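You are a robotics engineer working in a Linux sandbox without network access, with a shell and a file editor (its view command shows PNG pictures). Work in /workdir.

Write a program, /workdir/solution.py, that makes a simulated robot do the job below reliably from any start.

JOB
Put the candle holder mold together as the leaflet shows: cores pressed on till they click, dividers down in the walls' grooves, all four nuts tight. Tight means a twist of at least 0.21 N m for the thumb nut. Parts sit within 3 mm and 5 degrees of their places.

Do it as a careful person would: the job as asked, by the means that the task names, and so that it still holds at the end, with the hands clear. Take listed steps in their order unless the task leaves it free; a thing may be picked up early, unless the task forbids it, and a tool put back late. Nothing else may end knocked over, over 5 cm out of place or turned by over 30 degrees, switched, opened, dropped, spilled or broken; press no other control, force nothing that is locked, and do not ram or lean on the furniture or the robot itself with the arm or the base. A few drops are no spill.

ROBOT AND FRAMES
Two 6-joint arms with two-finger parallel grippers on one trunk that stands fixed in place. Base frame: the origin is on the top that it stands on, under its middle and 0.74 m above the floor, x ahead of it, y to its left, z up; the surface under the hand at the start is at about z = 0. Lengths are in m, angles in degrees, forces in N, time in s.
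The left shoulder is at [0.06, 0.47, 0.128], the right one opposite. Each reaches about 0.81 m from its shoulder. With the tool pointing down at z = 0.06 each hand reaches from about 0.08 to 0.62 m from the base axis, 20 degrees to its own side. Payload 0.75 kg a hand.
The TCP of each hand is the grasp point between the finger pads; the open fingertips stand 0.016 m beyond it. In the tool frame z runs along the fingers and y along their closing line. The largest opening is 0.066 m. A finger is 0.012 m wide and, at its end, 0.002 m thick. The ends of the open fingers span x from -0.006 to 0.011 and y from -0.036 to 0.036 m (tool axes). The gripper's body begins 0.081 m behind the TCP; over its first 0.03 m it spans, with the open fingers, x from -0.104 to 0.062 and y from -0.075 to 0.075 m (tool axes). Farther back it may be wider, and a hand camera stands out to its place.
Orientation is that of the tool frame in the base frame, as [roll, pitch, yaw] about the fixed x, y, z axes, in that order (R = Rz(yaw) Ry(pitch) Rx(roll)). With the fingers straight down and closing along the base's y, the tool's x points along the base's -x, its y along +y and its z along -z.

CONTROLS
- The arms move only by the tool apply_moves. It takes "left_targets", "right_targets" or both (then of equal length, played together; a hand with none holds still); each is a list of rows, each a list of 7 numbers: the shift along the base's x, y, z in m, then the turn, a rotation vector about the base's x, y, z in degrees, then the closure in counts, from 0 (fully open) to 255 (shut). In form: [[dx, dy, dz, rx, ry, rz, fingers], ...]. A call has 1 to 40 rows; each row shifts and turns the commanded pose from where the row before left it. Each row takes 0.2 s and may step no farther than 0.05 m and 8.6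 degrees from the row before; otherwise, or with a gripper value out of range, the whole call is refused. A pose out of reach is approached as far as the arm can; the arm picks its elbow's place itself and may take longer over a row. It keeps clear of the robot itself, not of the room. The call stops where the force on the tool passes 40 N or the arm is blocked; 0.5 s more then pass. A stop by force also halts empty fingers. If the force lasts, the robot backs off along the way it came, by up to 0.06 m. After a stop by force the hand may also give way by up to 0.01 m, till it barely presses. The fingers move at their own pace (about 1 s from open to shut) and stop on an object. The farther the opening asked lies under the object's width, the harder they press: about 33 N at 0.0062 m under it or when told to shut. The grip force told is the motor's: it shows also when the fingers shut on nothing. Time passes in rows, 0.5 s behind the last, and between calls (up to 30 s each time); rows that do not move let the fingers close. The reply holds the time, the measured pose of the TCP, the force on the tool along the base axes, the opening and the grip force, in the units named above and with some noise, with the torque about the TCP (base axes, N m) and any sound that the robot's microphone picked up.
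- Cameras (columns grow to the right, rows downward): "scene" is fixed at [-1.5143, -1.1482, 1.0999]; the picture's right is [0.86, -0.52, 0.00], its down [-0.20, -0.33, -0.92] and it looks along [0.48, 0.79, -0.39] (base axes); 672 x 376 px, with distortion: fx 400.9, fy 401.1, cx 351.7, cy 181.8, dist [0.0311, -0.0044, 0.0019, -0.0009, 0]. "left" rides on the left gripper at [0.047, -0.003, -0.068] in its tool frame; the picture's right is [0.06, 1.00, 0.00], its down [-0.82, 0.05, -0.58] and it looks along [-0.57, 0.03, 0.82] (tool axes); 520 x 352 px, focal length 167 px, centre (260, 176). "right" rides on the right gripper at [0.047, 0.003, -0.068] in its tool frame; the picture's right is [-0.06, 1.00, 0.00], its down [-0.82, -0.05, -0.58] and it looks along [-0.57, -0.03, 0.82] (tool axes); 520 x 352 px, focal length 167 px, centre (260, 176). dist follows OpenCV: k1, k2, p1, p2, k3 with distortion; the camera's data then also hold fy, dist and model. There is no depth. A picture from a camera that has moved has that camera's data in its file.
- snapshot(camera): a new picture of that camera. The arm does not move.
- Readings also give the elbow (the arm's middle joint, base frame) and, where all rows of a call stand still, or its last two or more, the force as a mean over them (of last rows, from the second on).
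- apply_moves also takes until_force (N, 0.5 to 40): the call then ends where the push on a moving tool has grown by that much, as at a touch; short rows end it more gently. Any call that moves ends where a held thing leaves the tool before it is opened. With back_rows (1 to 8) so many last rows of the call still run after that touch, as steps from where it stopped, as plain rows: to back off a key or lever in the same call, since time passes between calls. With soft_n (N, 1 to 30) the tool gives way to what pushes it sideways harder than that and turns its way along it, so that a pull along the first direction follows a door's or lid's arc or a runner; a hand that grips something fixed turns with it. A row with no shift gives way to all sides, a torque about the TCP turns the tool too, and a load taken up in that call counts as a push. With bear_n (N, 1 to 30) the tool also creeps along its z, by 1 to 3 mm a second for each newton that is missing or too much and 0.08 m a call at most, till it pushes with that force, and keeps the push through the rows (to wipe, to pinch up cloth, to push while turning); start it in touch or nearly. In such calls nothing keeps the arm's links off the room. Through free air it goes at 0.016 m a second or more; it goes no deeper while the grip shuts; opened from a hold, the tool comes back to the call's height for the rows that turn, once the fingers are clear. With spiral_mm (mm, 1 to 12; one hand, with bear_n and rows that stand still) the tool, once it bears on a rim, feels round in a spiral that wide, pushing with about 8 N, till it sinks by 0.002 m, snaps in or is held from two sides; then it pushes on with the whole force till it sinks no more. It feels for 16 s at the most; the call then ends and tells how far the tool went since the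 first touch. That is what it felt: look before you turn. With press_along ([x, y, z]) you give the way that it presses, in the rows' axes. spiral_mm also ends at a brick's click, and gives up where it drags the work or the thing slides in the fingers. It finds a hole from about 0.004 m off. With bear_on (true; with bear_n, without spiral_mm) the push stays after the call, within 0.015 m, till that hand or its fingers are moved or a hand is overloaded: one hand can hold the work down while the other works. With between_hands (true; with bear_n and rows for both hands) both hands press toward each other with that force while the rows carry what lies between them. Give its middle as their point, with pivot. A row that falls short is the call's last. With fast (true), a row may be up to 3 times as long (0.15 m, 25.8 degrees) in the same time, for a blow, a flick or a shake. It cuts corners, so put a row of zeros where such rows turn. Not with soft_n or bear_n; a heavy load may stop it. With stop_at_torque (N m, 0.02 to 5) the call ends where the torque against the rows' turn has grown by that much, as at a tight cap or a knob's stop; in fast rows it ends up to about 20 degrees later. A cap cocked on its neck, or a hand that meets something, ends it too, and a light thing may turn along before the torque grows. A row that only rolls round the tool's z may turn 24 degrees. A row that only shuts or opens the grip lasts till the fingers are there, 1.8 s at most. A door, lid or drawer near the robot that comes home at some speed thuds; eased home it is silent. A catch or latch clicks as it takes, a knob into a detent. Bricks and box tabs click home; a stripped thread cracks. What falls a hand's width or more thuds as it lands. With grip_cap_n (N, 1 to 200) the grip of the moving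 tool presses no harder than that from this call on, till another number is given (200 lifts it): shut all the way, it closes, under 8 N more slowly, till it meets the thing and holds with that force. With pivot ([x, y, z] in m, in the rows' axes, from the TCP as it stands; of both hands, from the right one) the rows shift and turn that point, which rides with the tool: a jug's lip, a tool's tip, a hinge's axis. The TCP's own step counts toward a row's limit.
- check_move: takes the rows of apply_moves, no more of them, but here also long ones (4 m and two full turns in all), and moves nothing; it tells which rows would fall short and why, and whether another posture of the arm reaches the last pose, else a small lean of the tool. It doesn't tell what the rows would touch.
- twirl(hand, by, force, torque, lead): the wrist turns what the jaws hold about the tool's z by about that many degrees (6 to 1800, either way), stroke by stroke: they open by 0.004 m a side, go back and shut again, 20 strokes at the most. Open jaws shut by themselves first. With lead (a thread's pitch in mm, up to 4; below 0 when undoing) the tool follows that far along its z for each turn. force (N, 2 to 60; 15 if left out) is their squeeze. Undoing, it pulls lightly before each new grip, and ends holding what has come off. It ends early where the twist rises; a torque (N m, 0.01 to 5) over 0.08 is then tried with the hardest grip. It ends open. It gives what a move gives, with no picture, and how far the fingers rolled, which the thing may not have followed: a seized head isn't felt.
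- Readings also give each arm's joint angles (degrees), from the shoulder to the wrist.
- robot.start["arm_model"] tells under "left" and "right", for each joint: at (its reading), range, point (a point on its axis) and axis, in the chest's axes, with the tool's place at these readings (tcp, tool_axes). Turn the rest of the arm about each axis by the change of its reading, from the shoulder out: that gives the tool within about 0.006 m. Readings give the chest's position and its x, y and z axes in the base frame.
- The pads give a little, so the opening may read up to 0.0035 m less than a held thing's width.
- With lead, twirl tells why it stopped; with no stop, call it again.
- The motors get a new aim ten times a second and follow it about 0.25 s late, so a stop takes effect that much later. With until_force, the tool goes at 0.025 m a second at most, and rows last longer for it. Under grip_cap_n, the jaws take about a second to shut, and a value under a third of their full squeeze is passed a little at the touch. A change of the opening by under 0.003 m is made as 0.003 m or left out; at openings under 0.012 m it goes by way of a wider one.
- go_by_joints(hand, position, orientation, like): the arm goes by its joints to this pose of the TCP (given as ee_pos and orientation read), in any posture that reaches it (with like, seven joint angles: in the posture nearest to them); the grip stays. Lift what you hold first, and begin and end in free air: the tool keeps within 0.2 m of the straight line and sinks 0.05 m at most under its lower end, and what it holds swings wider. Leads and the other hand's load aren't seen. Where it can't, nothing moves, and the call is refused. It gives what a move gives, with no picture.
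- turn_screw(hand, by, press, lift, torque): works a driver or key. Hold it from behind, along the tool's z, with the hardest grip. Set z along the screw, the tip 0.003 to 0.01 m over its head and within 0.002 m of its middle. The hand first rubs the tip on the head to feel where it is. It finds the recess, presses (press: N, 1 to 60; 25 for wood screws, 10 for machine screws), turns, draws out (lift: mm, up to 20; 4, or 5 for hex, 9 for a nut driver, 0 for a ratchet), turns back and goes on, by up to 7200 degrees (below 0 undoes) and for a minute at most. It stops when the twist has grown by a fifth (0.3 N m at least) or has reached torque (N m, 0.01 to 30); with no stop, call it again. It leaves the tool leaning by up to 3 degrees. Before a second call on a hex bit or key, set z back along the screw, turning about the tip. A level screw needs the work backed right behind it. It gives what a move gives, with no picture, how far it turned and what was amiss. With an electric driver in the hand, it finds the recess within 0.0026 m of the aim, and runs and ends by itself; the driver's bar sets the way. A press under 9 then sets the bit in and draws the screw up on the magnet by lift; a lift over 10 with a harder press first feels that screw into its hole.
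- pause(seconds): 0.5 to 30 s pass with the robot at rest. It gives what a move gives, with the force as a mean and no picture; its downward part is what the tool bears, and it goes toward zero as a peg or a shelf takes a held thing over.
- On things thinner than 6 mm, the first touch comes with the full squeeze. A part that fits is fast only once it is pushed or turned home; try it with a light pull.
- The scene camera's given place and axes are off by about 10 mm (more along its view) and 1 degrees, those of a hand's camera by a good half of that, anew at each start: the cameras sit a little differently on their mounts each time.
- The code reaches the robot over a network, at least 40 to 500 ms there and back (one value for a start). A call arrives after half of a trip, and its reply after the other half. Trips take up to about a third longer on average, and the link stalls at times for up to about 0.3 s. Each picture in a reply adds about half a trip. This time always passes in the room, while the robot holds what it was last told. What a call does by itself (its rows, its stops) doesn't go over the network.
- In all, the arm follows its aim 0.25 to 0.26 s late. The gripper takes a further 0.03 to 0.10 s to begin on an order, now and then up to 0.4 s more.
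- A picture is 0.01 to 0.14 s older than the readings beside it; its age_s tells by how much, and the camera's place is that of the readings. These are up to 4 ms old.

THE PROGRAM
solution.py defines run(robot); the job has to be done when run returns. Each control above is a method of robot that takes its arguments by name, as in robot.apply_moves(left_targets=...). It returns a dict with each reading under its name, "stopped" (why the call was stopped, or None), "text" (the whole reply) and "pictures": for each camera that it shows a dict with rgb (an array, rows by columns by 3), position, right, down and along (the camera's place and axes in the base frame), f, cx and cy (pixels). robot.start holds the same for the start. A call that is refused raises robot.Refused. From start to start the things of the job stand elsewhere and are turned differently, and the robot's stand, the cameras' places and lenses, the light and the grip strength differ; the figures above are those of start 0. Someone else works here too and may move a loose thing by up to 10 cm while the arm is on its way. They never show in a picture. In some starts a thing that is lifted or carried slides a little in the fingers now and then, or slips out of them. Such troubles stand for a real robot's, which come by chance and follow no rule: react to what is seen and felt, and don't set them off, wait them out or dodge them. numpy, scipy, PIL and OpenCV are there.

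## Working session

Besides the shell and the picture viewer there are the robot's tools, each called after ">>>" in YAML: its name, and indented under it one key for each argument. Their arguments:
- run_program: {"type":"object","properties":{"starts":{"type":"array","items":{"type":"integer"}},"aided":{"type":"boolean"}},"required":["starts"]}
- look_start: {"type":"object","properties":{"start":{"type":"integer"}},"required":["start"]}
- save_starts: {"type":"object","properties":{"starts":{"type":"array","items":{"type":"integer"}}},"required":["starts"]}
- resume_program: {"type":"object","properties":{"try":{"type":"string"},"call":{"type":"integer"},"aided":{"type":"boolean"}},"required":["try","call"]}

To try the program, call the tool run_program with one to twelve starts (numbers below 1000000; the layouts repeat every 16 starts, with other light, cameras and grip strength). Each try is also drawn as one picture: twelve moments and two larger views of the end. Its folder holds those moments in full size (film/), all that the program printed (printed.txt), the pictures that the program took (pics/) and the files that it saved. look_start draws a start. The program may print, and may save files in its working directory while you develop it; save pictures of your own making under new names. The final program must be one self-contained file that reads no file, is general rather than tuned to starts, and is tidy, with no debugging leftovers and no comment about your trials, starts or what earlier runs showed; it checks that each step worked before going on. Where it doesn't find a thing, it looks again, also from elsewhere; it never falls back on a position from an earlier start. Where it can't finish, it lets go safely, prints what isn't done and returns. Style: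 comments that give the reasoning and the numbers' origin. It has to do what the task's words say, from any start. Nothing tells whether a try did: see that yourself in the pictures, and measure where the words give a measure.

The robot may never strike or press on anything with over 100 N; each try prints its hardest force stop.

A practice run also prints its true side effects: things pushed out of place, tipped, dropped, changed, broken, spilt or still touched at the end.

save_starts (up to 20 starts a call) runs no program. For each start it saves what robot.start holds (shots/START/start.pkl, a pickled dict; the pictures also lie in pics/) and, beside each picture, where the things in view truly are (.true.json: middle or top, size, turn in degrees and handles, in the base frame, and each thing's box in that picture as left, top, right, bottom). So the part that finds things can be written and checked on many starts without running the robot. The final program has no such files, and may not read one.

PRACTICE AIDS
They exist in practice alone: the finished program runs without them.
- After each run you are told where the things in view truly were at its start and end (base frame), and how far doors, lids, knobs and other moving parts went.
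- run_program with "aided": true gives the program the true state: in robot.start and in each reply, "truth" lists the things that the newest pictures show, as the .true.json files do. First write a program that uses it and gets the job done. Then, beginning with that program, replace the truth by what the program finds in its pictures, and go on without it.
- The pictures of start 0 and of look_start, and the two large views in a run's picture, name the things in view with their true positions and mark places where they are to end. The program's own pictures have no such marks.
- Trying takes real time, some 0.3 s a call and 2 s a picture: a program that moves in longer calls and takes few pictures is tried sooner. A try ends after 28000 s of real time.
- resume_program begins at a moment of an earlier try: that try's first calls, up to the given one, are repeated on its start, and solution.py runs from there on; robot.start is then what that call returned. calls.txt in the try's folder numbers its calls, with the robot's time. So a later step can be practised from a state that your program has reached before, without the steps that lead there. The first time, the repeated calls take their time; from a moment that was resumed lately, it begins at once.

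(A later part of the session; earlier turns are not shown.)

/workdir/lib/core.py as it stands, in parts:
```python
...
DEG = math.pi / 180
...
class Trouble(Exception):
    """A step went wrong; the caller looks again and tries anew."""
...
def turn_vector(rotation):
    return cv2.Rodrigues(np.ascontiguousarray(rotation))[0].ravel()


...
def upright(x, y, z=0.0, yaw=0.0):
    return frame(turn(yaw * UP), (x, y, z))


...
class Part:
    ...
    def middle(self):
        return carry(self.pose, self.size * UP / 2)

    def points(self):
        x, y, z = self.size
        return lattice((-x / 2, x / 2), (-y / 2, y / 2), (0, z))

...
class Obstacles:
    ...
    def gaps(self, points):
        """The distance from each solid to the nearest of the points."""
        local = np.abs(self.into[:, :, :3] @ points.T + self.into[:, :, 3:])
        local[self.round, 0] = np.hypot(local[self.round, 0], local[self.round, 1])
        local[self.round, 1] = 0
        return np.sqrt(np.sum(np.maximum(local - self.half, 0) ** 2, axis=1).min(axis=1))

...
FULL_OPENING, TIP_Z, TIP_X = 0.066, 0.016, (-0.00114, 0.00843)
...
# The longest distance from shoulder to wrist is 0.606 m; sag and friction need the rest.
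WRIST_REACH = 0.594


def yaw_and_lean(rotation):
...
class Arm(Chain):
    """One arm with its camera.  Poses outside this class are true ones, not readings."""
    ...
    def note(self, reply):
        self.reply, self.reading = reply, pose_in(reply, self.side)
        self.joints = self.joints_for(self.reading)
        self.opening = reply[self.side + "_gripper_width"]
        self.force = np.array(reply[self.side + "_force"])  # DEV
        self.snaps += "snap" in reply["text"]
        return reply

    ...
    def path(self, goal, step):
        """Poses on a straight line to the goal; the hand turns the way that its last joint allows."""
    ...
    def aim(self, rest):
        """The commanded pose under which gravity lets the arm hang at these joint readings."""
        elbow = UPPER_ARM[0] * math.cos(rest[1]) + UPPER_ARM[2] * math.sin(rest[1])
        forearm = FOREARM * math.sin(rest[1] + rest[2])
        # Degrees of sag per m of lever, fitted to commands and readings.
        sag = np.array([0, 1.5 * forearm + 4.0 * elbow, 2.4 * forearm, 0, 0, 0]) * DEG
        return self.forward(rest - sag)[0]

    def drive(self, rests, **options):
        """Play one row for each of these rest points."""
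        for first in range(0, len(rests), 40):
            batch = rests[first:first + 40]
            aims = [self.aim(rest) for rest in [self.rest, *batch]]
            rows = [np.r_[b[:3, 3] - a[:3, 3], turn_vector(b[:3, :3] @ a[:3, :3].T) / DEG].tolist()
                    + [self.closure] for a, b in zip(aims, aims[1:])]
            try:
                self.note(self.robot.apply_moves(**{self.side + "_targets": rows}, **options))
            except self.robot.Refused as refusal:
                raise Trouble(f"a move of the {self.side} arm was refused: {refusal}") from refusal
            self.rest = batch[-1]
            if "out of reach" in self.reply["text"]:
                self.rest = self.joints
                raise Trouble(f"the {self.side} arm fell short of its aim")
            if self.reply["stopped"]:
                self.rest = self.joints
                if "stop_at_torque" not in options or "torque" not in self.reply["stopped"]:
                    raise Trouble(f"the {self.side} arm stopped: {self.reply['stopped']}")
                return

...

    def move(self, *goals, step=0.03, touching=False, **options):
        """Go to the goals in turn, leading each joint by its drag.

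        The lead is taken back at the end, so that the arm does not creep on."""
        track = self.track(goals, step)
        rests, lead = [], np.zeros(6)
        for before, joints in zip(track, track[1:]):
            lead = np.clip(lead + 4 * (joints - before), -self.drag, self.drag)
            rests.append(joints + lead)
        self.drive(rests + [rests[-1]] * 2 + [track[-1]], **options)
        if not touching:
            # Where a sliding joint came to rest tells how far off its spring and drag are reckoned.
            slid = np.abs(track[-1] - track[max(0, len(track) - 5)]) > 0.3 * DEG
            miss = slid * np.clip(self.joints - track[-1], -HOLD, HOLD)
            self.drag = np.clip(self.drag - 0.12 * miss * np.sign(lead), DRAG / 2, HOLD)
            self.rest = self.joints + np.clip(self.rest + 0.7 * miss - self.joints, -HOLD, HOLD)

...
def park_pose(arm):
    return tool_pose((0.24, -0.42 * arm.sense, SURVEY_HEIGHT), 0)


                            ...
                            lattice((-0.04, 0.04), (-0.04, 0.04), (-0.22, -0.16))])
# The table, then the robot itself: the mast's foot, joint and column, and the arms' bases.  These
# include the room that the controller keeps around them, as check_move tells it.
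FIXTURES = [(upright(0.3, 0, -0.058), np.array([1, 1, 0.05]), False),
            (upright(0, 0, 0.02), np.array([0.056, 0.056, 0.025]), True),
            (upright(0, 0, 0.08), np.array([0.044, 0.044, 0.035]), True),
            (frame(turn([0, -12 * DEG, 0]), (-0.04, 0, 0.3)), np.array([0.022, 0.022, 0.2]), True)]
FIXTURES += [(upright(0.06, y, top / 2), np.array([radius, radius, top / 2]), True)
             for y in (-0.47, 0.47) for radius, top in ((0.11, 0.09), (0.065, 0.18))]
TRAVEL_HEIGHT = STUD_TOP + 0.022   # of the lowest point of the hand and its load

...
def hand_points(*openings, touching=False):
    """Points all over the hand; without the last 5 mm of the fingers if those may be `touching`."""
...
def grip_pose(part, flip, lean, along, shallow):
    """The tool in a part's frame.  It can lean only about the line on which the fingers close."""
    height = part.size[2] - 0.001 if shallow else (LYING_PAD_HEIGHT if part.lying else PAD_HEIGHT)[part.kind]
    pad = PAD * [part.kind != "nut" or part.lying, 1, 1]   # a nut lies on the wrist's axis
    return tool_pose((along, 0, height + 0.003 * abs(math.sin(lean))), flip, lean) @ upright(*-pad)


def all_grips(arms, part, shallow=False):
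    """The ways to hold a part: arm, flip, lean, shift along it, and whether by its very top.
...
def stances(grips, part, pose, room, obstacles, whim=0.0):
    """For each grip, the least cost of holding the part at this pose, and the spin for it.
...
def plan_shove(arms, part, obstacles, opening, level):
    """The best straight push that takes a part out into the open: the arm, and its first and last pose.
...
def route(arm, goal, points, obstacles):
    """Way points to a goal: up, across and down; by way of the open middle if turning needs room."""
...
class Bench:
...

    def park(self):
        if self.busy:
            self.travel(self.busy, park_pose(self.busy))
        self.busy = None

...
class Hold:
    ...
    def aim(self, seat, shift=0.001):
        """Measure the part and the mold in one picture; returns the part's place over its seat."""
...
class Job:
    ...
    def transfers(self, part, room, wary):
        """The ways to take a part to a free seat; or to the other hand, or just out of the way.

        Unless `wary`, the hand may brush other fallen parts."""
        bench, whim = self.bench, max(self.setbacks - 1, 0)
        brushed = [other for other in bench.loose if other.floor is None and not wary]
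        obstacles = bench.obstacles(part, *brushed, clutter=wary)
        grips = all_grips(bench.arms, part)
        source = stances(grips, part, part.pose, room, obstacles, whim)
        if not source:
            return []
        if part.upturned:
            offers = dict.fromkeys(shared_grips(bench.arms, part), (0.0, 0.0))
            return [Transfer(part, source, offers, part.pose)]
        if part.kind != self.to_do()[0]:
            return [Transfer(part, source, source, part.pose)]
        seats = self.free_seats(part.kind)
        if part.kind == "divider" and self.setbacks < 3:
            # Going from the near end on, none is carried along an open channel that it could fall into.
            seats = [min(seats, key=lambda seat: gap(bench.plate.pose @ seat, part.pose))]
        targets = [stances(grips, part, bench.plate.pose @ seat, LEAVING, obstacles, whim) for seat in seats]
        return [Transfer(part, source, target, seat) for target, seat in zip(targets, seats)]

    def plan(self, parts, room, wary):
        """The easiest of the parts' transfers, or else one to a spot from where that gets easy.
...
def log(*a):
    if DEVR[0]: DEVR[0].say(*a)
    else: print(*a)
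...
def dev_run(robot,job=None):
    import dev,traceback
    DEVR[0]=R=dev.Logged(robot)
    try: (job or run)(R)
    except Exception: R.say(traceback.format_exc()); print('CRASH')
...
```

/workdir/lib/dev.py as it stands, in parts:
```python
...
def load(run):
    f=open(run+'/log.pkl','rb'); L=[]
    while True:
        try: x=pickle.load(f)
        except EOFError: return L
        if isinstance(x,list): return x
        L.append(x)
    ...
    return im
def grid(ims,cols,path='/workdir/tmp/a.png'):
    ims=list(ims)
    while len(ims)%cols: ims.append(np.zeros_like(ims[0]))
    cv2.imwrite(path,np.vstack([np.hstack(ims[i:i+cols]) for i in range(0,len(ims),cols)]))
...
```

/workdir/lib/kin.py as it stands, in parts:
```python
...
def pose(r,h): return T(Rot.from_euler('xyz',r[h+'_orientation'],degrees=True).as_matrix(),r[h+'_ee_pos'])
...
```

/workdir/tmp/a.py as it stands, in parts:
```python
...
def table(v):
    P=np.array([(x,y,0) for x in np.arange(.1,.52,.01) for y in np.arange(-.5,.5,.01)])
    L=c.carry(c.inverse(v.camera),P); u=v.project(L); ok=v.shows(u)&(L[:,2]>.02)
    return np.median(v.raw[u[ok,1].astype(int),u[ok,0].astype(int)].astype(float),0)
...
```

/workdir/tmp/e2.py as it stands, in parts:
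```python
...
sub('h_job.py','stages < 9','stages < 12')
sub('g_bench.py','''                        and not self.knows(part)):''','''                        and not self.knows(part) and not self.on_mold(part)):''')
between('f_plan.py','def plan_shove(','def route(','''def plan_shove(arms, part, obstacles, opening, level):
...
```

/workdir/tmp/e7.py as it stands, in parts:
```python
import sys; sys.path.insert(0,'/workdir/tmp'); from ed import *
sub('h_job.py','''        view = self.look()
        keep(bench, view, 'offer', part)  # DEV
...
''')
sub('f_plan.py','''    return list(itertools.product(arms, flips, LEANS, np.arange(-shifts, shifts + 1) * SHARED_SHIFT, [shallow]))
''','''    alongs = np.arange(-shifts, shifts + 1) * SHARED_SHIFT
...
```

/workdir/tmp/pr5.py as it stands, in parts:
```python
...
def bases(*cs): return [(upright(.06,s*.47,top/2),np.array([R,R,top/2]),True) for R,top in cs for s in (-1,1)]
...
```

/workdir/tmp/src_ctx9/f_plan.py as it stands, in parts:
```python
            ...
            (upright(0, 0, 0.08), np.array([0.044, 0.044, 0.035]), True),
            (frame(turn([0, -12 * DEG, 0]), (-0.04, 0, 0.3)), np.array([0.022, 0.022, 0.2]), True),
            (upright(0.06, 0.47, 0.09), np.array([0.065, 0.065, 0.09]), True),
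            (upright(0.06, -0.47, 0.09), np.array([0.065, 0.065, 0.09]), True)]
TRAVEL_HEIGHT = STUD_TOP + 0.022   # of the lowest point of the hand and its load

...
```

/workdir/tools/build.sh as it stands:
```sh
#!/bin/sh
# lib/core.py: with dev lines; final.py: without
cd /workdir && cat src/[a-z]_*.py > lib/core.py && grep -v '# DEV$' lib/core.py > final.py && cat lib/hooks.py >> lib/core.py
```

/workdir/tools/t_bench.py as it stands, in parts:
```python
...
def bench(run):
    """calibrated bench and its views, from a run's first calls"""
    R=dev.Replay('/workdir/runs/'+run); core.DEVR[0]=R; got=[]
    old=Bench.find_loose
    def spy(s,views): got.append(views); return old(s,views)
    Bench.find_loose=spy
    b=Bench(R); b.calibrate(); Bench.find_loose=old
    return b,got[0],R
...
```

```bash
cd /workdir; python3 - <<'E'
import sys; sys.path.insert(0,'/workdir/tmp'); from ed import *
sub('f_plan.py','''# The table, then the robot itself: the mast's foot, joint and column, and the arms' bases.  These
# include the room that the controller keeps around them, as check_move tells it.
''','''# The table, then the robot itself: the mast's foot, joint and column, and the arms' bases.
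''')
sub('f_plan.py','''np.array([0.022, 0.022, 0.2]), True)]
FIXTURES += [(upright(0.06, y, top / 2), np.array([radius, radius, top / 2]), True)
             for y in (-0.47, 0.47) for radius, top in ((0.11, 0.09), (0.065, 0.18))]
''','''np.array([0.022, 0.022, 0.2]), True),
            (upright(0.06, 0.47, 0.09), np.array([0.065, 0.065, 0.09]), True),
            (upright(0.06, -0.47, 0.09), np.array([0.065, 0.065, 0.09]), True)]
''')
sub('d_arm.py','''    def drive(self, rests, **options):
        """Play one row for each of these rest points."""
        for first in range(0, len(rests), 40):
            batch = rests[first:first + 40]
            aims = [self.aim(rest) for rest in [self.rest, *batch]]
            rows = [np.r_[b[:3, 3] - a[:3, 3], turn_vector(b[:3, :3] @ a[:3, :3].T) / DEG].tolist()
                    + [self.closure] for a, b in zip(aims, aims[1:])]
            try:
                self.note(self.robot.apply_moves(**{self.side + "_targets": rows}, **options))
            except self.robot.Refused as refusal:
                raise Trouble(f"a move of the {self.side} arm was refused: {refusal}") from refusal
            self.rest = batch[-1]
''','''    def send(self, control, rests, **options):
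        """Call one of the robot's controls with a row for each of these rest points."""
        aims = [self.aim(rest) for rest in [self.rest, *rests]]
        rows = [np.r_[b[:3, 3] - a[:3, 3], turn_vector(b[:3, :3] @ a[:3, :3].T) / DEG].tolist()
                + [self.closure] for a, b in zip(aims, aims[1:])]
        try:
            return control(**{self.side + "_targets": rows}, **options)
        except self.robot.Refused as refusal:
            raise Trouble(f"a move of the {self.side} arm was refused: {refusal}") from refusal

    def drive(self, rests, **options):
        for first in range(0, len(rests), MOST_ROWS):
            batch = rests[first:first + MOST_ROWS]
            self.note(self.send(self.robot.apply_moves, batch, **options))
            self.rest = batch[-1]
''')
sub('d_arm.py','''WRIST_REACH = 0.594
''','''WRIST_REACH = 0.594
MOST_ROWS = 40   # in one call
''')
sub('d_arm.py','''    def move(self, *goals, step=0.03,''','''    def may_go(self, *goals):
        """Ask the controller, without moving, whether it would go through these goals."""
        track = self.track(goals, 0.05)
        rests = track[:0:-math.ceil(len(track) / MOST_ROWS)][::-1]
        return "fall short" not in self.send(self.robot.check_move, rests)["text"]

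    def move(self, *goals, step=0.03,''')
sub('g_bench.py','''    def park(self):
''','''    def allowed(self, part, table):
        """The stances that the controller will take: it keeps wider of the robot's body than the plan."""
        if Obstacles(FIXTURES[1:]).gaps(part.middle()[None]).min() > 0.14:   # more than the hand spans
            return table
        self.park()
        hand, obstacles = hand_points(FULL_OPENING), self.obstacles()
        return {(arm, *grip): (cost, spin) for (arm, *grip), (cost, spin) in table.items() if arm.may_go(
            *route(arm, part.pose @ upright(0, 0, 0, spin) @ grip_pose(part, *grip), hand, obstacles))}

    def park(self):
''')
sub('h_job.py','''        if not source:
            return []
        if part.upturned:''','''        if self.setbacks:
            source = bench.allowed(part, source)
        if not source:
            return []
        if part.upturned:''')
E
sh tools/build.sh; python3 tools/unused.py; grep -n "class Logged" -A28 lib/dev.py | cut -c1-220
cat > solution.py <<'E'
import sys,pickle,time; sys.path.insert(0,'/workdir/lib')
import core, slip
from core import *
def job(R):
    b,V,T=pickle.load(open('/workdir/runs/035_start116/stock0556.pkl','rb'))
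    old={v.arm.side:v.arm for v in V}; b.arms=[Arm(R,s) for s in ('left','right')]; b.busy=None
    for a in b.arms: a.offsets=old[a.side].offsets; a.move(park_pose(a))
    p=[p for p in b.loose if p.lying][0]; pose=p.pose
    for shift in ((0,0),(0,-.01),(0,.015),(.03,0)):
      for yaw in (0,45,90):
        p.pose=upright(*shift)@pose@upright(0,0,0,yaw*DEG); t=time.time()
        s=stances(all_grips(b.arms,p),p,p.pose,.004,b.obstacles(p)); ok=b.allowed(p,s)
        log(shift,yaw,len(s),[(round(k[1]),round(k[2]/DEG),round(v[0],1)) for k,v in ok.items()],round(time.time()-t,1), 'shove',bool(plan_shove(b.arms,p,b.obstacles(p,clutter=True),.014,.5)) if not ok else '')
def run(robot): core.dev_run(robot,job)
E
```

```text
undefined set()
4:class Logged:
5-    """logs every call"""
6-    def __init__(s,robot):
7-        s._r=robot; s.start=robot.start; s.Refused=robot.Refused; s.log=[('start',{},robot.start)]; s.truth={}; s.f=open('log.txt','w'); s.t0=time.time()
8-        s.lf=open('log.pkl','wb'); pickle.dump(s.log[0],s.lf); s.n=0
9-    def say(s,*a): print(f'[{s.n}]',*a,file=s.f,flush=True)
10-    def __getattr__(s,name):
11-        def f(**kw):
12-            r=getattr(s._r,name)(**kw); s.n+=1; pickle.dump((name,kw,r if s.n<70 else {k:v for k,v in r.items() if k!="pictures"}),s.lf); s.lf.flush(); s.last=r
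13-            if 'truth' in r: s.truth=r['truth']
14-            extra=[l for l in r.get('text','').split('\n') if not l.startswith(('left_','right_','chest','time_s','taken','left joints','right joints'))]
15-            if extra or r.get('stopped'): s.say('   <',name,r.get('stopped'),extra)
16-            return r
17-        return f
18-def load(run):
19-    f=open(run+'/log.pkl','rb'); L=[]
20-    while True:
21-        try: x=pickle.load(f)
22-        except EOFError: return L
23-        if isinstance(x,list): return x
24-        L.append(x)
25-class Replay:
26-    Refused=RuntimeError
27-    def __init__(s,run): s.log=load(run); s.start=s.log[0][2]; s.n=0; s.truth=s.start.get('truth')
28-    def say(s,*a): print(f'[{s.n}]',*a)
29-    def __getattr__(s,name):
30-        def f(**kw):
31-            s.n+=1; n,k,r=s.log[s.n]; assert n==name,(s.n,n,name)
32-            if 'truth' in r: s.truth=r['truth']
```

>>> run_program:
  starts: [116]
  aided: true

```text
start 116: the program ran to its end; ended at 98 s after 74 calls; force stops 0; side effects: none; picture: runs/037_start116/film.png
truly, at the start (base frame, m): mold base plate middle [0.226, 0.068, 0.038], turned -11.0 degrees; grooved mold wall middle [0.332, 0.239, 0.02], turned -159.0 degrees; grooved mold wall middle [0.452, 0.377, 0.02], turned -169.0 degrees; mold divider middle [0.271, -0.205, 0.026], turned -90.0 degrees; mold divider middle [0.307, -0.205, 0.026], turned -90.0 degrees; mold divider middle [0.343, -0.205, 0.026], turned -90.0 degrees; mold divider middle [0.379, -0.205, 0.026], turned -90.0 degrees; round mold core middle [0.42, -0.149, 0.009], turned 88.0 degrees; round mold core middle [0.476, 0.093, 0.009], turned 35.0 degrees; round mold core middle [0.242, -0.118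, 0.009], turned 0.0 degrees; thumb nut middle [0.141, -0.24, 0.007], turned 79.0 degrees; thumb nut middle [0.514, -0.233, 0.007], turned -30.0 degrees; thumb nut middle [0.399, -0.308, 0.007], turned -117.0 degrees; thumb nut middle [0.408, -0.401, 0.007], turned -21.0 degrees; poured mosaic piece middle [0.366, 0.506, 0.008], turned -75.0 degrees; poured mosaic piece middle [0.463, 0.506, 0.008], turned -140.0 degrees
truly, at the end (base frame, m): mold base plate middle [0.226, 0.068, 0.038], turned -11.0 degrees; grooved mold wall middle [0.332, 0.239, 0.02], turned -159.0 degrees; grooved mold wall middle [0.452, 0.377, 0.02], turned -169.0 degrees; mold divider middle [0.271, -0.205, 0.026], turned -90.0 degrees; mold divider middle [0.307, -0.205, 0.026], turned -90.0 degrees; mold divider middle [0.343, -0.205, 0.026], turned -90.0 degrees; mold divider middle [0.379, -0.205, 0.026], turned -90.0 degrees; round mold core middle [0.42, -0.149, 0.009], turned 88.0 degrees; round mold core middle [0.476, 0.093, 0.009], turned 35.0 degrees; round mold core middle [0.242, -0.118, 0.009], turned 0.0 degrees; thumb nut middle [0.141, -0.24, 0.007], turned 79.0 degrees; thumb nut middle [0.514, -0.233, 0.007], turned -30.0 degrees; thumb nut middle [0.399, -0.308, 0.007], turned -117.0 degrees; thumb nut middle [0.408, -0.401, 0.007], turned -21.0 degrees; poured mosaic piece middle [0.26, 0.504, 0.008], turned -120.0 degrees; poured mosaic piece middle [0.366, 0.506, 0.008], turned -75.0 degrees
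```

```bash
cd /workdir; grep -v "<" runs/037_start116/log.txt | cut -c1-250 | head -30
```

```text
[7] (0, 0) 0 5 [(0, -10, np.float64(0.1)), (0, -18, np.float64(0.2)), (0, -25, np.float64(0.5)), (0, -32, np.float64(0.8))] 2.4 shove 
[15] (0, 0) 45 8 [] 3.9 shove False
[15] (0, 0) 90 0 [] 0.0 shove False
[19] (0, -0.01) 0 4 [] 7.2 shove False
[24] (0, -0.01) 45 5 [] 5.5 shove False
[24] (0, -0.01) 90 0 [] 0.0 shove False
[30] (0, 0.015) 0 6 [(0, 0, np.float64(0.0)), (0, -10, np.float64(0.1)), (0, -18, np.float64(0.2)), (0, -25, np.float64(0.5)), (0, -32, np.float64(0.8))] 6.1 shove 
[40] (0, 0.015) 45 10 [] 5.4 shove False
[58] (0, 0.015) 90 18 [] 15.6 shove False
[63] (0.03, 0) 0 5 [(0, -10, np.float64(0.1)), (0, -18, np.float64(0.2)), (0, -25, np.float64(0.5)), (0, -32, np.float64(0.8))] 7.0 shove 
[69] (0.03, 0) 45 6 [] 2.9 shove False
[74] (0.03, 0) 90 5 [] 5.7 shove False
```

```bash
cd /workdir; sh tools/build.sh; python3 tools/unused.py; awk 'length>110' final.py | head -3; cp final.py solution.py; cp final.py tmp/final_ctx9b.py
```

```text
undefined set()
```

>>> run_program:
  starts: [216,217,218,219,220,221,222,223,224,225,226,227]

```text
start 216: the program ran to its end; ended at 1891 s after 733 calls; force stops 0; side effects: none; picture: runs/038_start216/film.png
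truly, at the start (base frame, m): mold base plate middle [0.19, 0.069, 0.038], turned -90.0 degrees; grooved mold wall middle [0.458, 0.238, 0.02], turned 0.0 degrees; grooved mold wall middle [0.251, 0.317, 0.02], turned -166.0 degrees; mold divider middle [0.221, -0.205, 0.026], turned -90.0 degrees; mold divider middle [0.257, -0.205, 0.026], turned -90.0 degrees; mold divider middle [0.293, -0.205, 0.026], turned -90.0 degrees; mold divider middle [0.329, -0.205, 0.026], turned -90.0 degrees; round mold core middle [0.376, -0.015, 0.009], turned -74.0 degrees; round mold core middle [0.145, -0.174, 0.009], turned 143.0 degrees; round mold core middle [0.378, 0.052, 0.009], turned -79.0 degrees; thumb nut middle [0.36, -0.116, 0.007], turned 68.0 degrees; thumb nut middle [0.384, -0.253, 0.007], turned -163.0 degrees; thumb nut middle [0.325, -0.296, 0.007], turned 44.0 degrees; thumb nut middle [0.401, -0.171, 0.007], turned -120.0 degrees; large mixing cup middle [0.57, -0.44, 0.054], turned 131.0 degrees; large mixing cup middle [0.62, -0.36, 0.054], turned -86.0 degrees
truly, at the end (base frame, m): mold base plate middle [0.188, 0.068, 0.038], turned -91.0 degrees; grooved mold wall middle [0.145, 0.068, 0.037], turned -91.0 degrees; grooved mold wall middle [0.231, 0.067, 0.037], turned 89.0 degrees; mold divider middle [0.185, -0.036, 0.037], turned 179.0 degrees; mold divider middle [0.188, 0.101, 0.037], turned -1.0 degrees; mold divider middle [0.191, 0.17, 0.037], turned -1.0 degrees; mold divider middle [0.188, 0.033, 0.037], turned 179.0 degrees; round mold core middle [0.188, 0.068, 0.026], turned 13.0 degrees; round mold core middle [0.187, -0.001, 0.026], turned 135.0 degrees; round mold core middle [0.189, 0.137, 0.026], turned -98.0 degrees;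 thumb nut middle [0.228, -0.057, 0.064], turned 67.0 degrees; thumb nut middle [0.232, 0.191, 0.064], turned 141.0 degrees; thumb nut middle [0.143, -0.056, 0.064], turned 80.0 degrees; thumb nut middle [0.147, 0.192, 0.064], turned 46.0 degrees; poured mosaic piece middle [0.21, 0.504, 0.008], turned -120.0 degrees; poured mosaic piece middle [0.316, 0.506, 0.008], turned -75.0 degrees
The mold is together, and all four nuts are tight.

start 217: the program ran to its end; ended at 1640 s after 791 calls; force stops 0; side effects: none; picture: runs/038_start217/film.png
truly, at the start (base frame, m): mold base plate middle [0.319, -0.002, 0.038], turned -84.0 degrees; grooved mold wall middle [0.287, 0.289, 0.02], turned -180.0 degrees; grooved mold wall middle [0.369, 0.391, 0.02], turned 178.0 degrees; mold divider middle [0.221, -0.205, 0.026], turned -90.0 degrees; mold divider middle [0.257, -0.205, 0.026], turned -90.0 degrees; mold divider middle [0.293, -0.205, 0.026], turned -90.0 degrees; mold divider middle [0.329, -0.205, 0.026], turned -90.0 degrees; round mold core middle [0.433, 0.225, 0.009], turned -140.0 degrees; round mold core middle [0.393, -0.219, 0.009], turned 148.0 degrees; round mold core middle [0.442, -0.104, 0.009], turned 46.0 degrees; thumb nut middle [0.292, -0.351, 0.007], turned 90.0 degrees; thumb nut middle [0.1, -0.076, 0.007], turned 176.0 degrees; thumb nut middle [0.147, -0.304, 0.007], turned 68.0 degrees; thumb nut middle [0.4, -0.309, 0.007], turned -26.0 degrees; poured mosaic piece middle [0.413, 0.506, 0.008], turned -140.0 degrees; poured mosaic piece middle [0.316, 0.506, 0.008], turned -75.0 degrees
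truly, at the end (base frame, m): mold base plate middle [0.313, -0.003, 0.038], turned -84.0 degrees; grooved mold wall middle [0.355, 0.001, 0.037], turned 96.0 degrees; grooved mold wall middle [0.27, -0.007, 0.037], turned -84.0 degrees; mold divider middle [0.316, -0.037, 0.037], turned -174.0 degrees; mold divider middle [0.301, 0.099, 0.037], turned 6.0 degrees; mold divider middle [0.31, 0.032, 0.037], turned 6.0 degrees; mold divider middle [0.323, -0.106, 0.037], turned -175.0 degrees; round mold core middle [0.306, 0.066, 0.026], turned -64.0 degrees; round mold core middle [0.319, -0.072, 0.026], turned -174.0 degrees; round mold core middle [0.313, -0.003, 0.026], turned -40.0 degrees; thumb nut middle [0.283, -0.131, 0.064], turned 139.0 degrees; thumb nut middle [0.258, 0.116, 0.064], turned 147.0 degrees; thumb nut middle [0.367, -0.122, 0.064], turned 92.0 degrees; thumb nut middle [0.343, 0.125, 0.064], turned 88.0 degrees; poured mosaic piece middle [0.21, 0.504, 0.008], turned -120.0 degrees; poured mosaic piece middle [0.316, 0.506, 0.008], turned -75.0 degrees
Setback: the core is not where it was.
Setback: the right arm stopped: stopped in row 14 (right hand): the held thing left the tool; the commanded pose is now the measured one.
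The mold is together, and all four nuts are tight.

start 218: the program ran to its end; ended at 1507 s after 719 calls; force stops 0; side effects: none; picture: runs/038_start218/film.png
truly, at the start (base frame, m): mold base plate middle [0.306, 0.067, 0.038], turned -85.0 degrees; grooved mold wall middle [0.35, 0.276, 0.02], turned -176.0 degrees; grooved mold wall middle [0.314, 0.349, 0.02], turned -170.0 degrees; mold divider middle [0.221, -0.205, 0.026], turned -90.0 degrees; mold divider middle [0.257, -0.205, 0.026], turned -90.0 degrees; mold divider middle [0.293, -0.205, 0.026], turned -90.0 degrees; mold divider middle [0.329, -0.205, 0.026], turned -90.0 degrees; round mold core middle [0.425, 0.168, 0.009], turned -99.0 degrees; round mold core middle [0.426, -0.128, 0.009], turned -151.0 degrees; round mold core middle [0.44, -0.335, 0.009], turned -104.0 degrees; thumb nut middle [0.327, -0.123, 0.007], turned -122.0 degrees; thumb nut middle [0.45, -0.222, 0.007], turned -74.0 degrees; thumb nut middle [0.431, 0.079, 0.007], turned 165.0 degrees; thumb nut middle [0.377, -0.311, 0.007], turned 177.0 degrees; leaflet middle [0.584, 0.03, 0.133], turned -90.0 degrees; large mixing cup middle [0.62, -0.36, 0.054], turned -86.0 degrees
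truly, at the end (base frame, m): mold base plate middle [0.298, 0.059, 0.038], turned -86.0 degrees; grooved mold wall middle [0.255, 0.055, 0.037], turned -87.0 degrees; grooved mold wall middle [0.341, 0.061, 0.037], turned 94.0 degrees; mold divider middle [0.305, -0.045, 0.037], turned -177.0 degrees; mold divider middle [0.297, 0.092, 0.037], turned 4.0 degrees; mold divider middle [0.293, 0.161, 0.037], turned 4.0 degrees; mold divider middle [0.3, 0.023, 0.037], turned 4.0 degrees; round mold core middle [0.294, 0.127, 0.026], turned -67.0 degrees; thumb nut middle [0.348, -0.063, 0.064], turned -138.0 degrees; thumb nut middle [0.333, 0.185, 0.064], turned -177.0 degrees; thumb nut middle [0.248, 0.18, 0.064], turned -153.0 degrees; thumb nut middle [0.263, -0.068, 0.064], turned -131.0 degrees; poured mosaic piece middle [0.21, 0.504, 0.008], turned -120.0 degrees; poured mosaic piece middle [0.316, 0.506, 0.008], turned -75.0 degrees; poured mosaic piece middle [0.21, 0.605, 0.008], turned -20.0 degrees; poured mosaic piece middle [0.413, 0.506, 0.008], turned -140.0 degrees
The mold is together, and all four nuts are tight.

start 219: the program ran to its end; ended at 1640 s after 761 calls; force stops 0; side effects: none; picture: runs/038_start219/film.png
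truly, at the start (base frame, m): mold base plate middle [0.31, 0.082, 0.038], turned 96.0 degrees; grooved mold wall middle [0.414, 0.112, 0.02], turned 90.0 degrees; grooved mold wall middle [0.207, 0.287, 0.02], turned -172.0 degrees; mold divider middle [0.221, -0.205, 0.026], turned -90.0 degrees; mold divider middle [0.257, -0.205, 0.026], turned -90.0 degrees; mold divider middle [0.293, -0.205, 0.026], turned -90.0 degrees; mold divider middle [0.329, -0.205, 0.026], turned -90.0 degrees; round mold core middle [0.299, 0.389, 0.009], turned 120.0 degrees; round mold core middle [0.165, -0.006, 0.009], turned 136.0 degrees; round mold core middle [0.368, -0.147, 0.009], turned 1.0 degrees; thumb nut middle [0.064, -0.122, 0.007], turned 139.0 degrees; thumb nut middle [0.454, -0.167, 0.007], turned -131.0 degrees; thumb nut middle [0.335, -0.305, 0.007], turned 114.0 degrees; thumb nut middle [0.164, -0.238, 0.007], turned 172.0 degrees; leaflet middle [0.59, 0.073, 0.133], turned -90.0 degrees; large mixing cup middle [0.57, -0.44, 0.054], turned 131.0 degrees
truly, at the end (base frame, m): mold base plate middle [0.297, 0.077, 0.038], turned 95.0 degrees; grooved mold wall middle [0.339, 0.081, 0.037], turned 94.0 degrees; grooved mold wall middle [0.254, 0.074, 0.037], turned -85.0 degrees; mold divider middle [0.306, -0.025, 0.037], turned -175.0 degrees; mold divider middle [0.293, 0.112, 0.037], turned 5.0 degrees; mold divider middle [0.289, 0.181, 0.037], turned 5.0 degrees; mold divider middle [0.3, 0.043, 0.037], turned 5.0 degrees; round mold core middle [0.291, 0.146, 0.026], turned 80.0 degrees; round mold core middle [0.297, 0.077, 0.026], turned 145.0 degrees; round mold core middle [0.302, 0.009, 0.026], turned 74.0 degrees; thumb nut middle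 [0.244, 0.198, 0.064], turned 128.0 degrees; thumb nut middle [0.329, 0.204, 0.064], turned 126.0 degrees; thumb nut middle [0.264, -0.05, 0.064], turned 149.0 degrees; thumb nut middle [0.349, -0.043, 0.064], turned -179.0 degrees; poured mosaic piece middle [0.21, 0.504, 0.008], turned -120.0 degrees; poured mosaic piece middle [0.316, 0.506, 0.008], turned -75.0 degrees
The mold is together, and all four nuts are tight.

start 220: the program ran to its end; ended at 1447 s after 699 calls; force stops 0; side effects: none; picture: runs/038_start220/film.png
truly, at the start (base frame, m): mold base plate middle [0.28, 0.026, 0.038], turned -90.0 degrees; grooved mold wall middle [0.267, 0.247, 0.02], turned 168.0 degrees; grooved mold wall middle [0.345, 0.398, 0.02], turned -175.0 degrees; mold divider middle [0.221, -0.205, 0.026], turned -90.0 degrees; mold divider middle [0.257, -0.205, 0.026], turned -90.0 degrees; mold divider middle [0.293, -0.205, 0.026], turned -90.0 degrees; mold divider middle [0.329, -0.205, 0.026], turned -90.0 degrees; round mold core middle [0.387, 0.156, 0.009], turned -87.0 degrees; round mold core middle [0.406, -0.129, 0.009], turned -30.0 degrees; round mold core middle [0.391, -0.053, 0.009], turned 69.0 degrees; thumb nut middle [0.165, 0.017, 0.007], turned 116.0 degrees; thumb nut middle [0.406, -0.202, 0.007], turned -109.0 degrees; thumb nut middle [0.178, -0.327, 0.007], turned -112.0 degrees; thumb nut middle [0.299, -0.314, 0.007], turned 23.0 degrees; poured mosaic piece middle [0.413, 0.506, 0.008], turned -140.0 degrees; poured mosaic piece middle [0.316, 0.506, 0.008], turned -75.0 degrees
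truly, at the end (base frame, m): mold base plate middle [0.272, 0.023, 0.038], turned -91.0 degrees; grooved mold wall middle [0.229, 0.024, 0.037], turned -91.0 degrees; grooved mold wall middle [0.315, 0.022, 0.037], turned 89.0 degrees; mold divider middle [0.268, -0.081, 0.037], turned 178.0 degrees; mold divider middle [0.273, 0.058, 0.037], turned -1.0 degrees; mold divider middle [0.275, 0.126, 0.037], turned -2.0 degrees; mold divider middle [0.272, -0.011, 0.037], turned 179.0 degrees; round mold core middle [0.272, 0.023, 0.026], turned -21.0 degrees; round mold core middle [0.27, -0.046, 0.026], turned -47.0 degrees; round mold core middle [0.274, 0.092, 0.026], turned 148.0 degrees; thumb nut middle [0.233, 0.148, 0.064], turned 24.0 degrees; thumb nut middle [0.318, 0.146, 0.064], turned -164.0 degrees; thumb nut middle [0.311, -0.102, 0.064], turned -89.0 degrees; thumb nut middle [0.226, -0.1, 0.064], turned 61.0 degrees; poured mosaic piece middle [0.21, 0.504, 0.008], turned -120.0 degrees; poured mosaic piece middle [0.316, 0.506, 0.008], turned -75.0 degrees
The mold is together, and all four nuts are tight.

start 221: the program ran to its end; ended at 1750 s after 696 calls; force stops 0; side effects: none; picture: runs/038_start221/film.png
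truly, at the start (base frame, m): mold base plate middle [0.229, -0.04, 0.038], turned -136.0 degrees; grooved mold wall middle [0.283, 0.155, 0.02], turned 0.0 degrees; grooved mold wall middle [0.291, 0.277, 0.02], turned -170.0 degrees; mold divider middle [0.271, -0.255, 0.026], turned -90.0 degrees; mold divider middle [0.307, -0.255, 0.026], turned -90.0 degrees; mold divider middle [0.343, -0.255, 0.026], turned -90.0 degrees; mold divider middle [0.379, -0.255, 0.026], turned -90.0 degrees; round mold core middle [0.418, 0.364, 0.009], turned 5.0 degrees; round mold core middle [0.487, -0.129, 0.009], turned -101.0 degrees; round mold core middle [0.47, 0.022, 0.009], turned -107.0 degrees; thumb nut middle [0.495, -0.232, 0.007], turned 122.0 degrees; thumb nut middle [0.427, -0.267, 0.007], turned -125.0 degrees; thumb nut middle [0.251, -0.395, 0.007], turned -71.0 degrees; thumb nut middle [0.506, -0.297, 0.007], turned 148.0 degrees; poured mosaic piece middle [0.366, 0.456, 0.008], turned -75.0 degrees; poured mosaic piece middle [0.463, 0.456, 0.008], turned -140.0 degrees
truly, at the end (base frame, m): mold base plate middle [0.228, -0.043, 0.038], turned -133.0 degrees; grooved mold wall middle [0.196, -0.015, 0.037], turned -133.0 degrees; grooved mold wall middle [0.26, -0.073, 0.037], turned 47.0 degrees; mold divider middle [0.158, -0.119, 0.037], turned -43.0 degrees; mold divider middle [0.251, -0.017, 0.037], turned -43.0 degrees; mold divider middle [0.298, 0.032, 0.037], turned 137.0 degrees; mold divider middle [0.205, -0.069, 0.037], turned -43.0 degrees; round mold core middle [0.275, 0.007, 0.026], turned -8.0 degrees; round mold core middle [0.228, -0.043, 0.026], turned 172.0 degrees; round mold core middle [0.182, -0.094, 0.026], turned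 -154.0 degrees; thumb nut middle [0.281, 0.077, 0.064], turned 178.0 degrees; thumb nut middle [0.176, -0.164, 0.064], turned -69.0 degrees; thumb nut middle [0.343, 0.019, 0.064], turned 177.0 degrees; poured mosaic piece middle [0.26, 0.454, 0.008], turned -120.0 degrees; poured mosaic piece middle [0.366, 0.456, 0.008], turned -75.0 degrees; poured mosaic piece middle [0.26, 0.555, 0.008], turned -20.0 degrees
The mold is together, and all four nuts are tight.

start 222: the program ran to its end; ended at 1786 s after 766 calls; force stops 0; side effects: none; picture: runs/038_start222/film.png
truly, at the start (base frame, m): mold base plate middle [0.247, 0.062, 0.038], turned -22.0 degrees; grooved mold wall middle [0.357, 0.208, 0.02], turned -178.0 degrees; grooved mold wall middle [0.478, 0.332, 0.02], turned -12.0 degrees; mold divider middle [0.271, -0.255, 0.026], turned -90.0 degrees; mold divider middle [0.307, -0.255, 0.026], turned -90.0 degrees; mold divider middle [0.343, -0.255, 0.026], turned -90.0 degrees; mold divider middle [0.379, -0.255, 0.026], turned -90.0 degrees; round mold core middle [0.307, -0.152, 0.009], turned 72.0 degrees; round mold core middle [0.454, -0.034, 0.009], turned 52.0 degrees; round mold core middle [0.375, -0.133, 0.009], turned -174.0 degrees; thumb nut middle [0.493, -0.31, 0.007], turned 152.0 degrees; thumb nut middle [0.368, -0.356, 0.007], turned -26.0 degrees; thumb nut middle [0.158, -0.199, 0.007], turned 105.0 degrees; thumb nut middle [0.231, -0.119, 0.007], turned -169.0 degrees; poured mosaic piece middle [0.366, 0.456, 0.008], turned -75.0 degrees; poured mosaic piece middle [0.463, 0.456, 0.008], turned -140.0 degrees
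truly, at the end (base frame, m): mold base plate middle [0.241, 0.058, 0.038], turned -20.0 degrees; grooved mold wall middle [0.256, 0.098, 0.037], turned 160.0 degrees; grooved mold wall middle [0.227, 0.017, 0.037], turned -20.0 degrees; mold divider middle [0.339, 0.024, 0.037], turned -110.0 degrees; mold divider middle [0.209, 0.071, 0.037], turned -110.0 degrees; mold divider middle [0.145, 0.094, 0.037], turned -110.0 degrees; mold divider middle [0.274, 0.046, 0.037], turned -110.0 degrees; round mold core middle [0.241, 0.058, 0.026], turned -70.0 degrees; round mold core middle [0.176, 0.081, 0.026], turned 150.0 degrees; round mold core middle [0.306, 0.035, 0.026], turned 50.0 degrees; thumb nut middle [0.139, 0.14, 0.064], turned -66.0 degrees; thumb nut middle [0.11, 0.06, 0.064], turned -91.0 degrees; thumb nut middle [0.372, 0.056, 0.064], turned 173.0 degrees; thumb nut middle [0.344, -0.024, 0.064], turned -114.0 degrees; poured mosaic piece middle [0.26, 0.454, 0.008], turned -120.0 degrees; poured mosaic piece middle [0.366, 0.456, 0.008], turned -75.0 degrees
The mold is together, and all four nuts are tight.

start 223: the program ran to its end; ended at 1816 s after 790 calls; force stops 0; side effects: none; picture: runs/038_start223/film.png
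truly, at the start (base frame, m): mold base plate middle [0.34, 0.03, 0.038], turned -90.0 degrees; grooved mold wall middle [0.276, 0.254, 0.02], turned 165.0 degrees; grooved mold wall middle [0.514, 0.36, 0.02], turned -7.0 degrees; mold divider middle [0.271, -0.205, 0.026], turned -90.0 degrees; mold divider middle [0.307, -0.205, 0.026], turned -90.0 degrees; mold divider middle [0.343, -0.205, 0.026], turned -90.0 degrees; mold divider middle [0.379, -0.205, 0.026], turned -90.0 degrees; round mold core middle [0.467, -0.05, 0.009], turned 86.0 degrees; round mold core middle [0.454, 0.138, 0.009], turned -52.0 degrees; round mold core middle [0.22, 0.068, 0.009], turned -146.0 degrees; thumb nut middle [0.102, -0.126, 0.007], turned 128.0 degrees; thumb nut middle [0.55, -0.258, 0.007], turned 38.0 degrees; thumb nut middle [0.305, -0.374, 0.007], turned 97.0 degrees; thumb nut middle [0.208, -0.102, 0.007], turned -100.0 degrees; leaflet middle [0.615, 0.082, 0.133], turned -90.0 degrees; large mixing cup middle [0.62, -0.44, 0.054], turned 131.0 degrees
truly, at the end (base frame, m): mold base plate middle [0.326, 0.024, 0.038], turned -90.0 degrees; grooved mold wall middle [0.369, 0.024, 0.037], turned 90.0 degrees; grooved mold wall middle [0.283, 0.023, 0.037], turned -90.0 degrees; mold divider middle [0.326, -0.08, 0.037], turned -180.0 degrees; mold divider middle [0.325, 0.059, 0.037], turned 0.0 degrees; mold divider middle [0.327, 0.127, 0.037], turned 0.0 degrees; mold divider middle [0.327, -0.011, 0.037], turned -180.0 degrees; round mold core middle [0.325, -0.045, 0.026], turned -134.0 degrees; round mold core middle [0.326, 0.093, 0.026], turned -156.0 degrees; thumb nut middle [0.282, -0.1, 0.064], turned 112.0 degrees; thumb nut middle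 [0.369, 0.148, 0.064], turned -80.0 degrees; thumb nut middle [0.367, -0.1, 0.064], turned 150.0 degrees; poured mosaic piece middle [0.26, 0.504, 0.008], turned -120.0 degrees; poured mosaic piece middle [0.366, 0.506, 0.008], turned -75.0 degrees; poured mosaic piece middle [0.26, 0.605, 0.008], turned -20.0 degrees; poured mosaic piece middle [0.367, 0.607, 0.008], turned -50.0 degrees
The mold is together, and all four nuts are tight.

start 224: the program ran to its end; ended at 1651 s after 732 calls; force stops 0; side effects: none; picture: runs/038_start224/film.png
truly, at the start (base frame, m): mold base plate middle [0.207, -0.013, 0.038], turned 108.0 degrees; grooved mold wall middle [0.295, 0.182, 0.02], turned -177.0 degrees; grooved mold wall middle [0.304, 0.31, 0.02], turned -5.0 degrees; mold divider middle [0.271, -0.255, 0.026], turned -90.0 degrees; mold divider middle [0.307, -0.255, 0.026], turned -90.0 degrees; mold divider middle [0.343, -0.255, 0.026], turned -90.0 degrees; mold divider middle [0.379, -0.255, 0.026], turned -90.0 degrees; round mold core middle [0.41, -0.001, 0.009], turned -30.0 degrees; round mold core middle [0.44, -0.092, 0.009], turned -66.0 degrees; round mold core middle [0.451, -0.343, 0.009], turned 169.0 degrees; thumb nut middle [0.55, -0.283, 0.007], turned 177.0 degrees; thumb nut middle [0.363, -0.325, 0.007], turned 110.0 degrees; poured mosaic piece middle [0.366, 0.456, 0.008], turned -75.0 degrees; poured mosaic piece middle [0.463, 0.456, 0.008], turned -140.0 degrees; poured mosaic piece middle [0.367, 0.557, 0.008], turned -50.0 degrees; poured mosaic piece middle [0.462, 0.558, 0.008], turned -55.0 degrees
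truly, at the end (base frame, m): mold base plate middle [0.202, -0.015, 0.038], turned 105.0 degrees; grooved mold wall middle [0.243, -0.004, 0.037], turned 105.0 degrees; grooved mold wall middle [0.16, -0.026, 0.037], turned -75.0 degrees; mold divider middle [0.212, -0.048, 0.037], turned -165.0 degrees; mold divider middle [0.175, 0.086, 0.037], turned 15.0 degrees; mold divider middle [0.228, -0.116, 0.037], turned -165.0 degrees; round mold core middle [0.184, 0.051, 0.026], turned 78.0 degrees; round mold core middle [0.22, -0.082, 0.026], turned -34.0 degrees; thumb nut middle [0.194, -0.146, 0.064], turned -119.0 degrees; thumb nut middle [0.21, 0.115, 0.064], turned -111.0 degrees; thumb nut middle [0.128, 0.093, 0.064], turned -176.0 degrees; thumb nut middle [0.276, -0.124, 0.064], turned 116.0 degrees; poured mosaic piece middle [0.26, 0.454, 0.008], turned -120.0 degrees; poured mosaic piece middle [0.366, 0.456, 0.008], turned -75.0 degrees; poured mosaic piece middle [0.26, 0.555, 0.008], turned -20.0 degrees; poured mosaic piece middle [0.367, 0.557, 0.008], turned -50.0 degrees
The mold is together, and all four nuts are tight.

start 225: the program ran to its end; ended at 1717 s after 675 calls; force stops 0; side effects: none; picture: runs/038_start225/film.png
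truly, at the start (base frame, m): mold base plate middle [0.287, -0.069, 0.038], turned -87.0 degrees; grooved mold wall middle [0.205, 0.147, 0.02], turned -180.0 degrees; grooved mold wall middle [0.387, 0.281, 0.02], turned 174.0 degrees; mold divider middle [0.221, -0.305, 0.026], turned -90.0 degrees; mold divider middle [0.257, -0.305, 0.026], turned -90.0 degrees; mold divider middle [0.293, -0.305, 0.026], turned -90.0 degrees; mold divider middle [0.329, -0.305, 0.026], turned -90.0 degrees; round mold core middle [0.397, 0.072, 0.009], turned 11.0 degrees; round mold core middle [0.41, -0.193, 0.009], turned 99.0 degrees; round mold core middle [0.131, -0.225, 0.009], turned -131.0 degrees; thumb nut middle [0.498, -0.378, 0.007], turned -177.0 degrees; thumb nut middle [0.39, -0.479, 0.007], turned 174.0 degrees; thumb nut middle [0.331, -0.398, 0.007], turned -61.0 degrees; poured mosaic piece middle [0.412, 0.508, 0.008], turned -55.0 degrees; poured mosaic piece middle [0.413, 0.406, 0.008], turned -140.0 degrees; poured mosaic piece middle [0.317, 0.507, 0.008], turned -50.0 degrees
truly, at the end (base frame, m): mold base plate middle [0.272, -0.072, 0.038], turned -88.0 degrees; grooved mold wall middle [0.314, -0.069, 0.037], turned 92.0 degrees; grooved mold wall middle [0.229, -0.073, 0.037], turned -88.0 degrees; mold divider middle [0.274, -0.105, 0.037], turned -178.0 degrees; mold divider middle [0.268, 0.033, 0.037], turned 2.0 degrees; mold divider middle [0.271, -0.036, 0.037], turned -178.0 degrees; mold divider middle [0.276, -0.175, 0.037], turned -178.0 degrees; round mold core middle [0.269, -0.003, 0.026], turned -22.0 degrees; round mold core middle [0.274, -0.141, 0.026], turned 126.0 degrees; round mold core middle [0.272, -0.072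, 0.026], turned -146.0 degrees; thumb nut middle [0.309, 0.054, 0.064], turned -91.0 degrees; thumb nut middle [0.234, -0.197, 0.064], turned -114.0 degrees; thumb nut middle [0.319, -0.194, 0.064], turned -10.0 degrees; thumb nut middle [0.224, 0.05, 0.064], turned 84.0 degrees; poured mosaic piece middle [0.21, 0.404, 0.008], turned -120.0 degrees; poured mosaic piece middle [0.316, 0.406, 0.008], turned -75.0 degrees
The mold is together, and all four nuts are tight.

start 226: the program ran to its end; ended at 1768 s after 822 calls; force stops 0; side effects: none; picture: runs/038_start226/film.png
truly, at the start (base frame, m): mold base plate middle [0.189, 0.044, 0.038], turned 80.0 degrees; grooved mold wall middle [0.339, 0.265, 0.02], turned 178.0 degrees; grooved mold wall middle [0.435, 0.343, 0.02], turned -1.0 degrees; mold divider middle [0.221, -0.205, 0.026], turned -90.0 degrees; mold divider middle [0.257, -0.205, 0.026], turned -90.0 degrees; mold divider middle [0.293, -0.205, 0.026], turned -90.0 degrees; mold divider middle [0.329, -0.205, 0.026], turned -90.0 degrees; round mold core middle [0.429, 0.422, 0.009], turned -136.0 degrees; round mold core middle [0.354, -0.067, 0.009], turned 105.0 degrees; round mold core middle [0.343, 0.205, 0.009], turned 74.0 degrees; thumb nut middle [0.42, 0.024, 0.007], turned 124.0 degrees; thumb nut middle [0.2, -0.283, 0.007], turned 71.0 degrees; thumb nut middle [0.444, -0.367, 0.007], turned 90.0 degrees; thumb nut middle [0.14, -0.188, 0.007], turned 177.0 degrees; large mixing cup middle [0.57, -0.44, 0.054], turned 131.0 degrees; leaflet middle [0.576, -0.004, 0.133], turned -90.0 degrees
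truly, at the end (base frame, m): mold base plate middle [0.182, 0.044, 0.038], turned 81.0 degrees; grooved mold wall middle [0.224, 0.037, 0.037], turned 81.0 degrees; grooved mold wall middle [0.139, 0.05, 0.037], turned -99.0 degrees; mold divider middle [0.175, 0.01, 0.037], turned 171.0 degrees; mold divider middle [0.187, 0.078, 0.037], turned -9.0 degrees; mold divider middle [0.199, 0.145, 0.037], turned -9.0 degrees; mold divider middle [0.166, -0.059, 0.037], turned 171.0 degrees; round mold core middle [0.193, 0.112, 0.026], turned -76.0 degrees; round mold core middle [0.171, -0.024, 0.026], turned 140.0 degrees; round mold core middle [0.182, 0.044, 0.026], turned 71.0 degrees; thumb nut middle [0.16, 0.173, 0.064], turned -116.0 degrees; thumb nut middle [0.12, -0.071, 0.064], turned 77.0 degrees; thumb nut middle [0.244, 0.16, 0.064], turned 180.0 degrees; thumb nut middle [0.204, -0.085, 0.064], turned 159.0 degrees; poured mosaic piece middle [0.21, 0.504, 0.008], turned -120.0 degrees; poured mosaic piece middle [0.316, 0.506, 0.008], turned -75.0 degrees
Setback: the wall does not go into its place.
The mold is together, and all four nuts are tight.

start 227: the program ran to its end; ended at 1443 s after 705 calls; force stops 0; side effects: none; picture: runs/038_start227/film.png
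truly, at the start (base frame, m): mold base plate middle [0.257, -0.045, 0.038], turned 99.0 degrees; grooved mold wall middle [0.323, 0.15, 0.02], turned 177.0 degrees; grooved mold wall middle [0.233, 0.314, 0.02], turned -149.0 degrees; mold divider middle [0.271, -0.255, 0.026], turned -90.0 degrees; mold divider middle [0.307, -0.255, 0.026], turned -90.0 degrees; mold divider middle [0.343, -0.255, 0.026], turned -90.0 degrees; mold divider middle [0.379, -0.255, 0.026], turned -90.0 degrees; round mold core middle [0.418, -0.04, 0.009], turned 60.0 degrees; round mold core middle [0.441, -0.269, 0.009], turned 36.0 degrees; round mold core middle [0.404, -0.116, 0.009], turned 13.0 degrees; thumb nut middle [0.517, -0.316, 0.007], turned 111.0 degrees; thumb nut middle [0.261, -0.458, 0.007], turned -155.0 degrees; thumb nut middle [0.445, -0.346, 0.007], turned 42.0 degrees; thumb nut middle [0.227, -0.329, 0.007], turned 136.0 degrees; poured mosaic piece middle [0.366, 0.456, 0.008], turned -75.0 degrees; poured mosaic piece middle [0.463, 0.456, 0.008], turned -140.0 degrees
truly, at the end (base frame, m): mold base plate middle [0.246, -0.045, 0.038], turned 97.0 degrees; grooved mold wall middle [0.289, -0.04, 0.037], turned 97.0 degrees; grooved mold wall middle [0.204, -0.05, 0.037], turned -83.0 degrees; mold divider middle [0.259, -0.148, 0.037], turned -173.0 degrees; mold divider middle [0.243, -0.011, 0.037], turned -173.0 degrees; mold divider middle [0.235, 0.059, 0.037], turned 7.0 degrees; mold divider middle [0.251, -0.078, 0.037], turned -173.0 degrees; round mold core middle [0.238, 0.023, 0.026], turned 123.0 degrees; round mold core middle [0.254, -0.114, 0.026], turned 144.0 degrees; round mold core middle [0.246, -0.045, 0.026], turned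 28.0 degrees; thumb nut middle [0.274, 0.083, 0.064], turned -163.0 degrees; thumb nut middle [0.219, -0.173, 0.064], turned -80.0 degrees; thumb nut middle [0.189, 0.073, 0.064], turned -137.0 degrees; thumb nut middle [0.303, -0.163, 0.064], turned 169.0 degrees; poured mosaic piece middle [0.26, 0.454, 0.008], turned -120.0 degrees; poured mosaic piece middle [0.366, 0.456, 0.008], turned -75.0 degrees
The mold is together, and all four nuts are tight.
```

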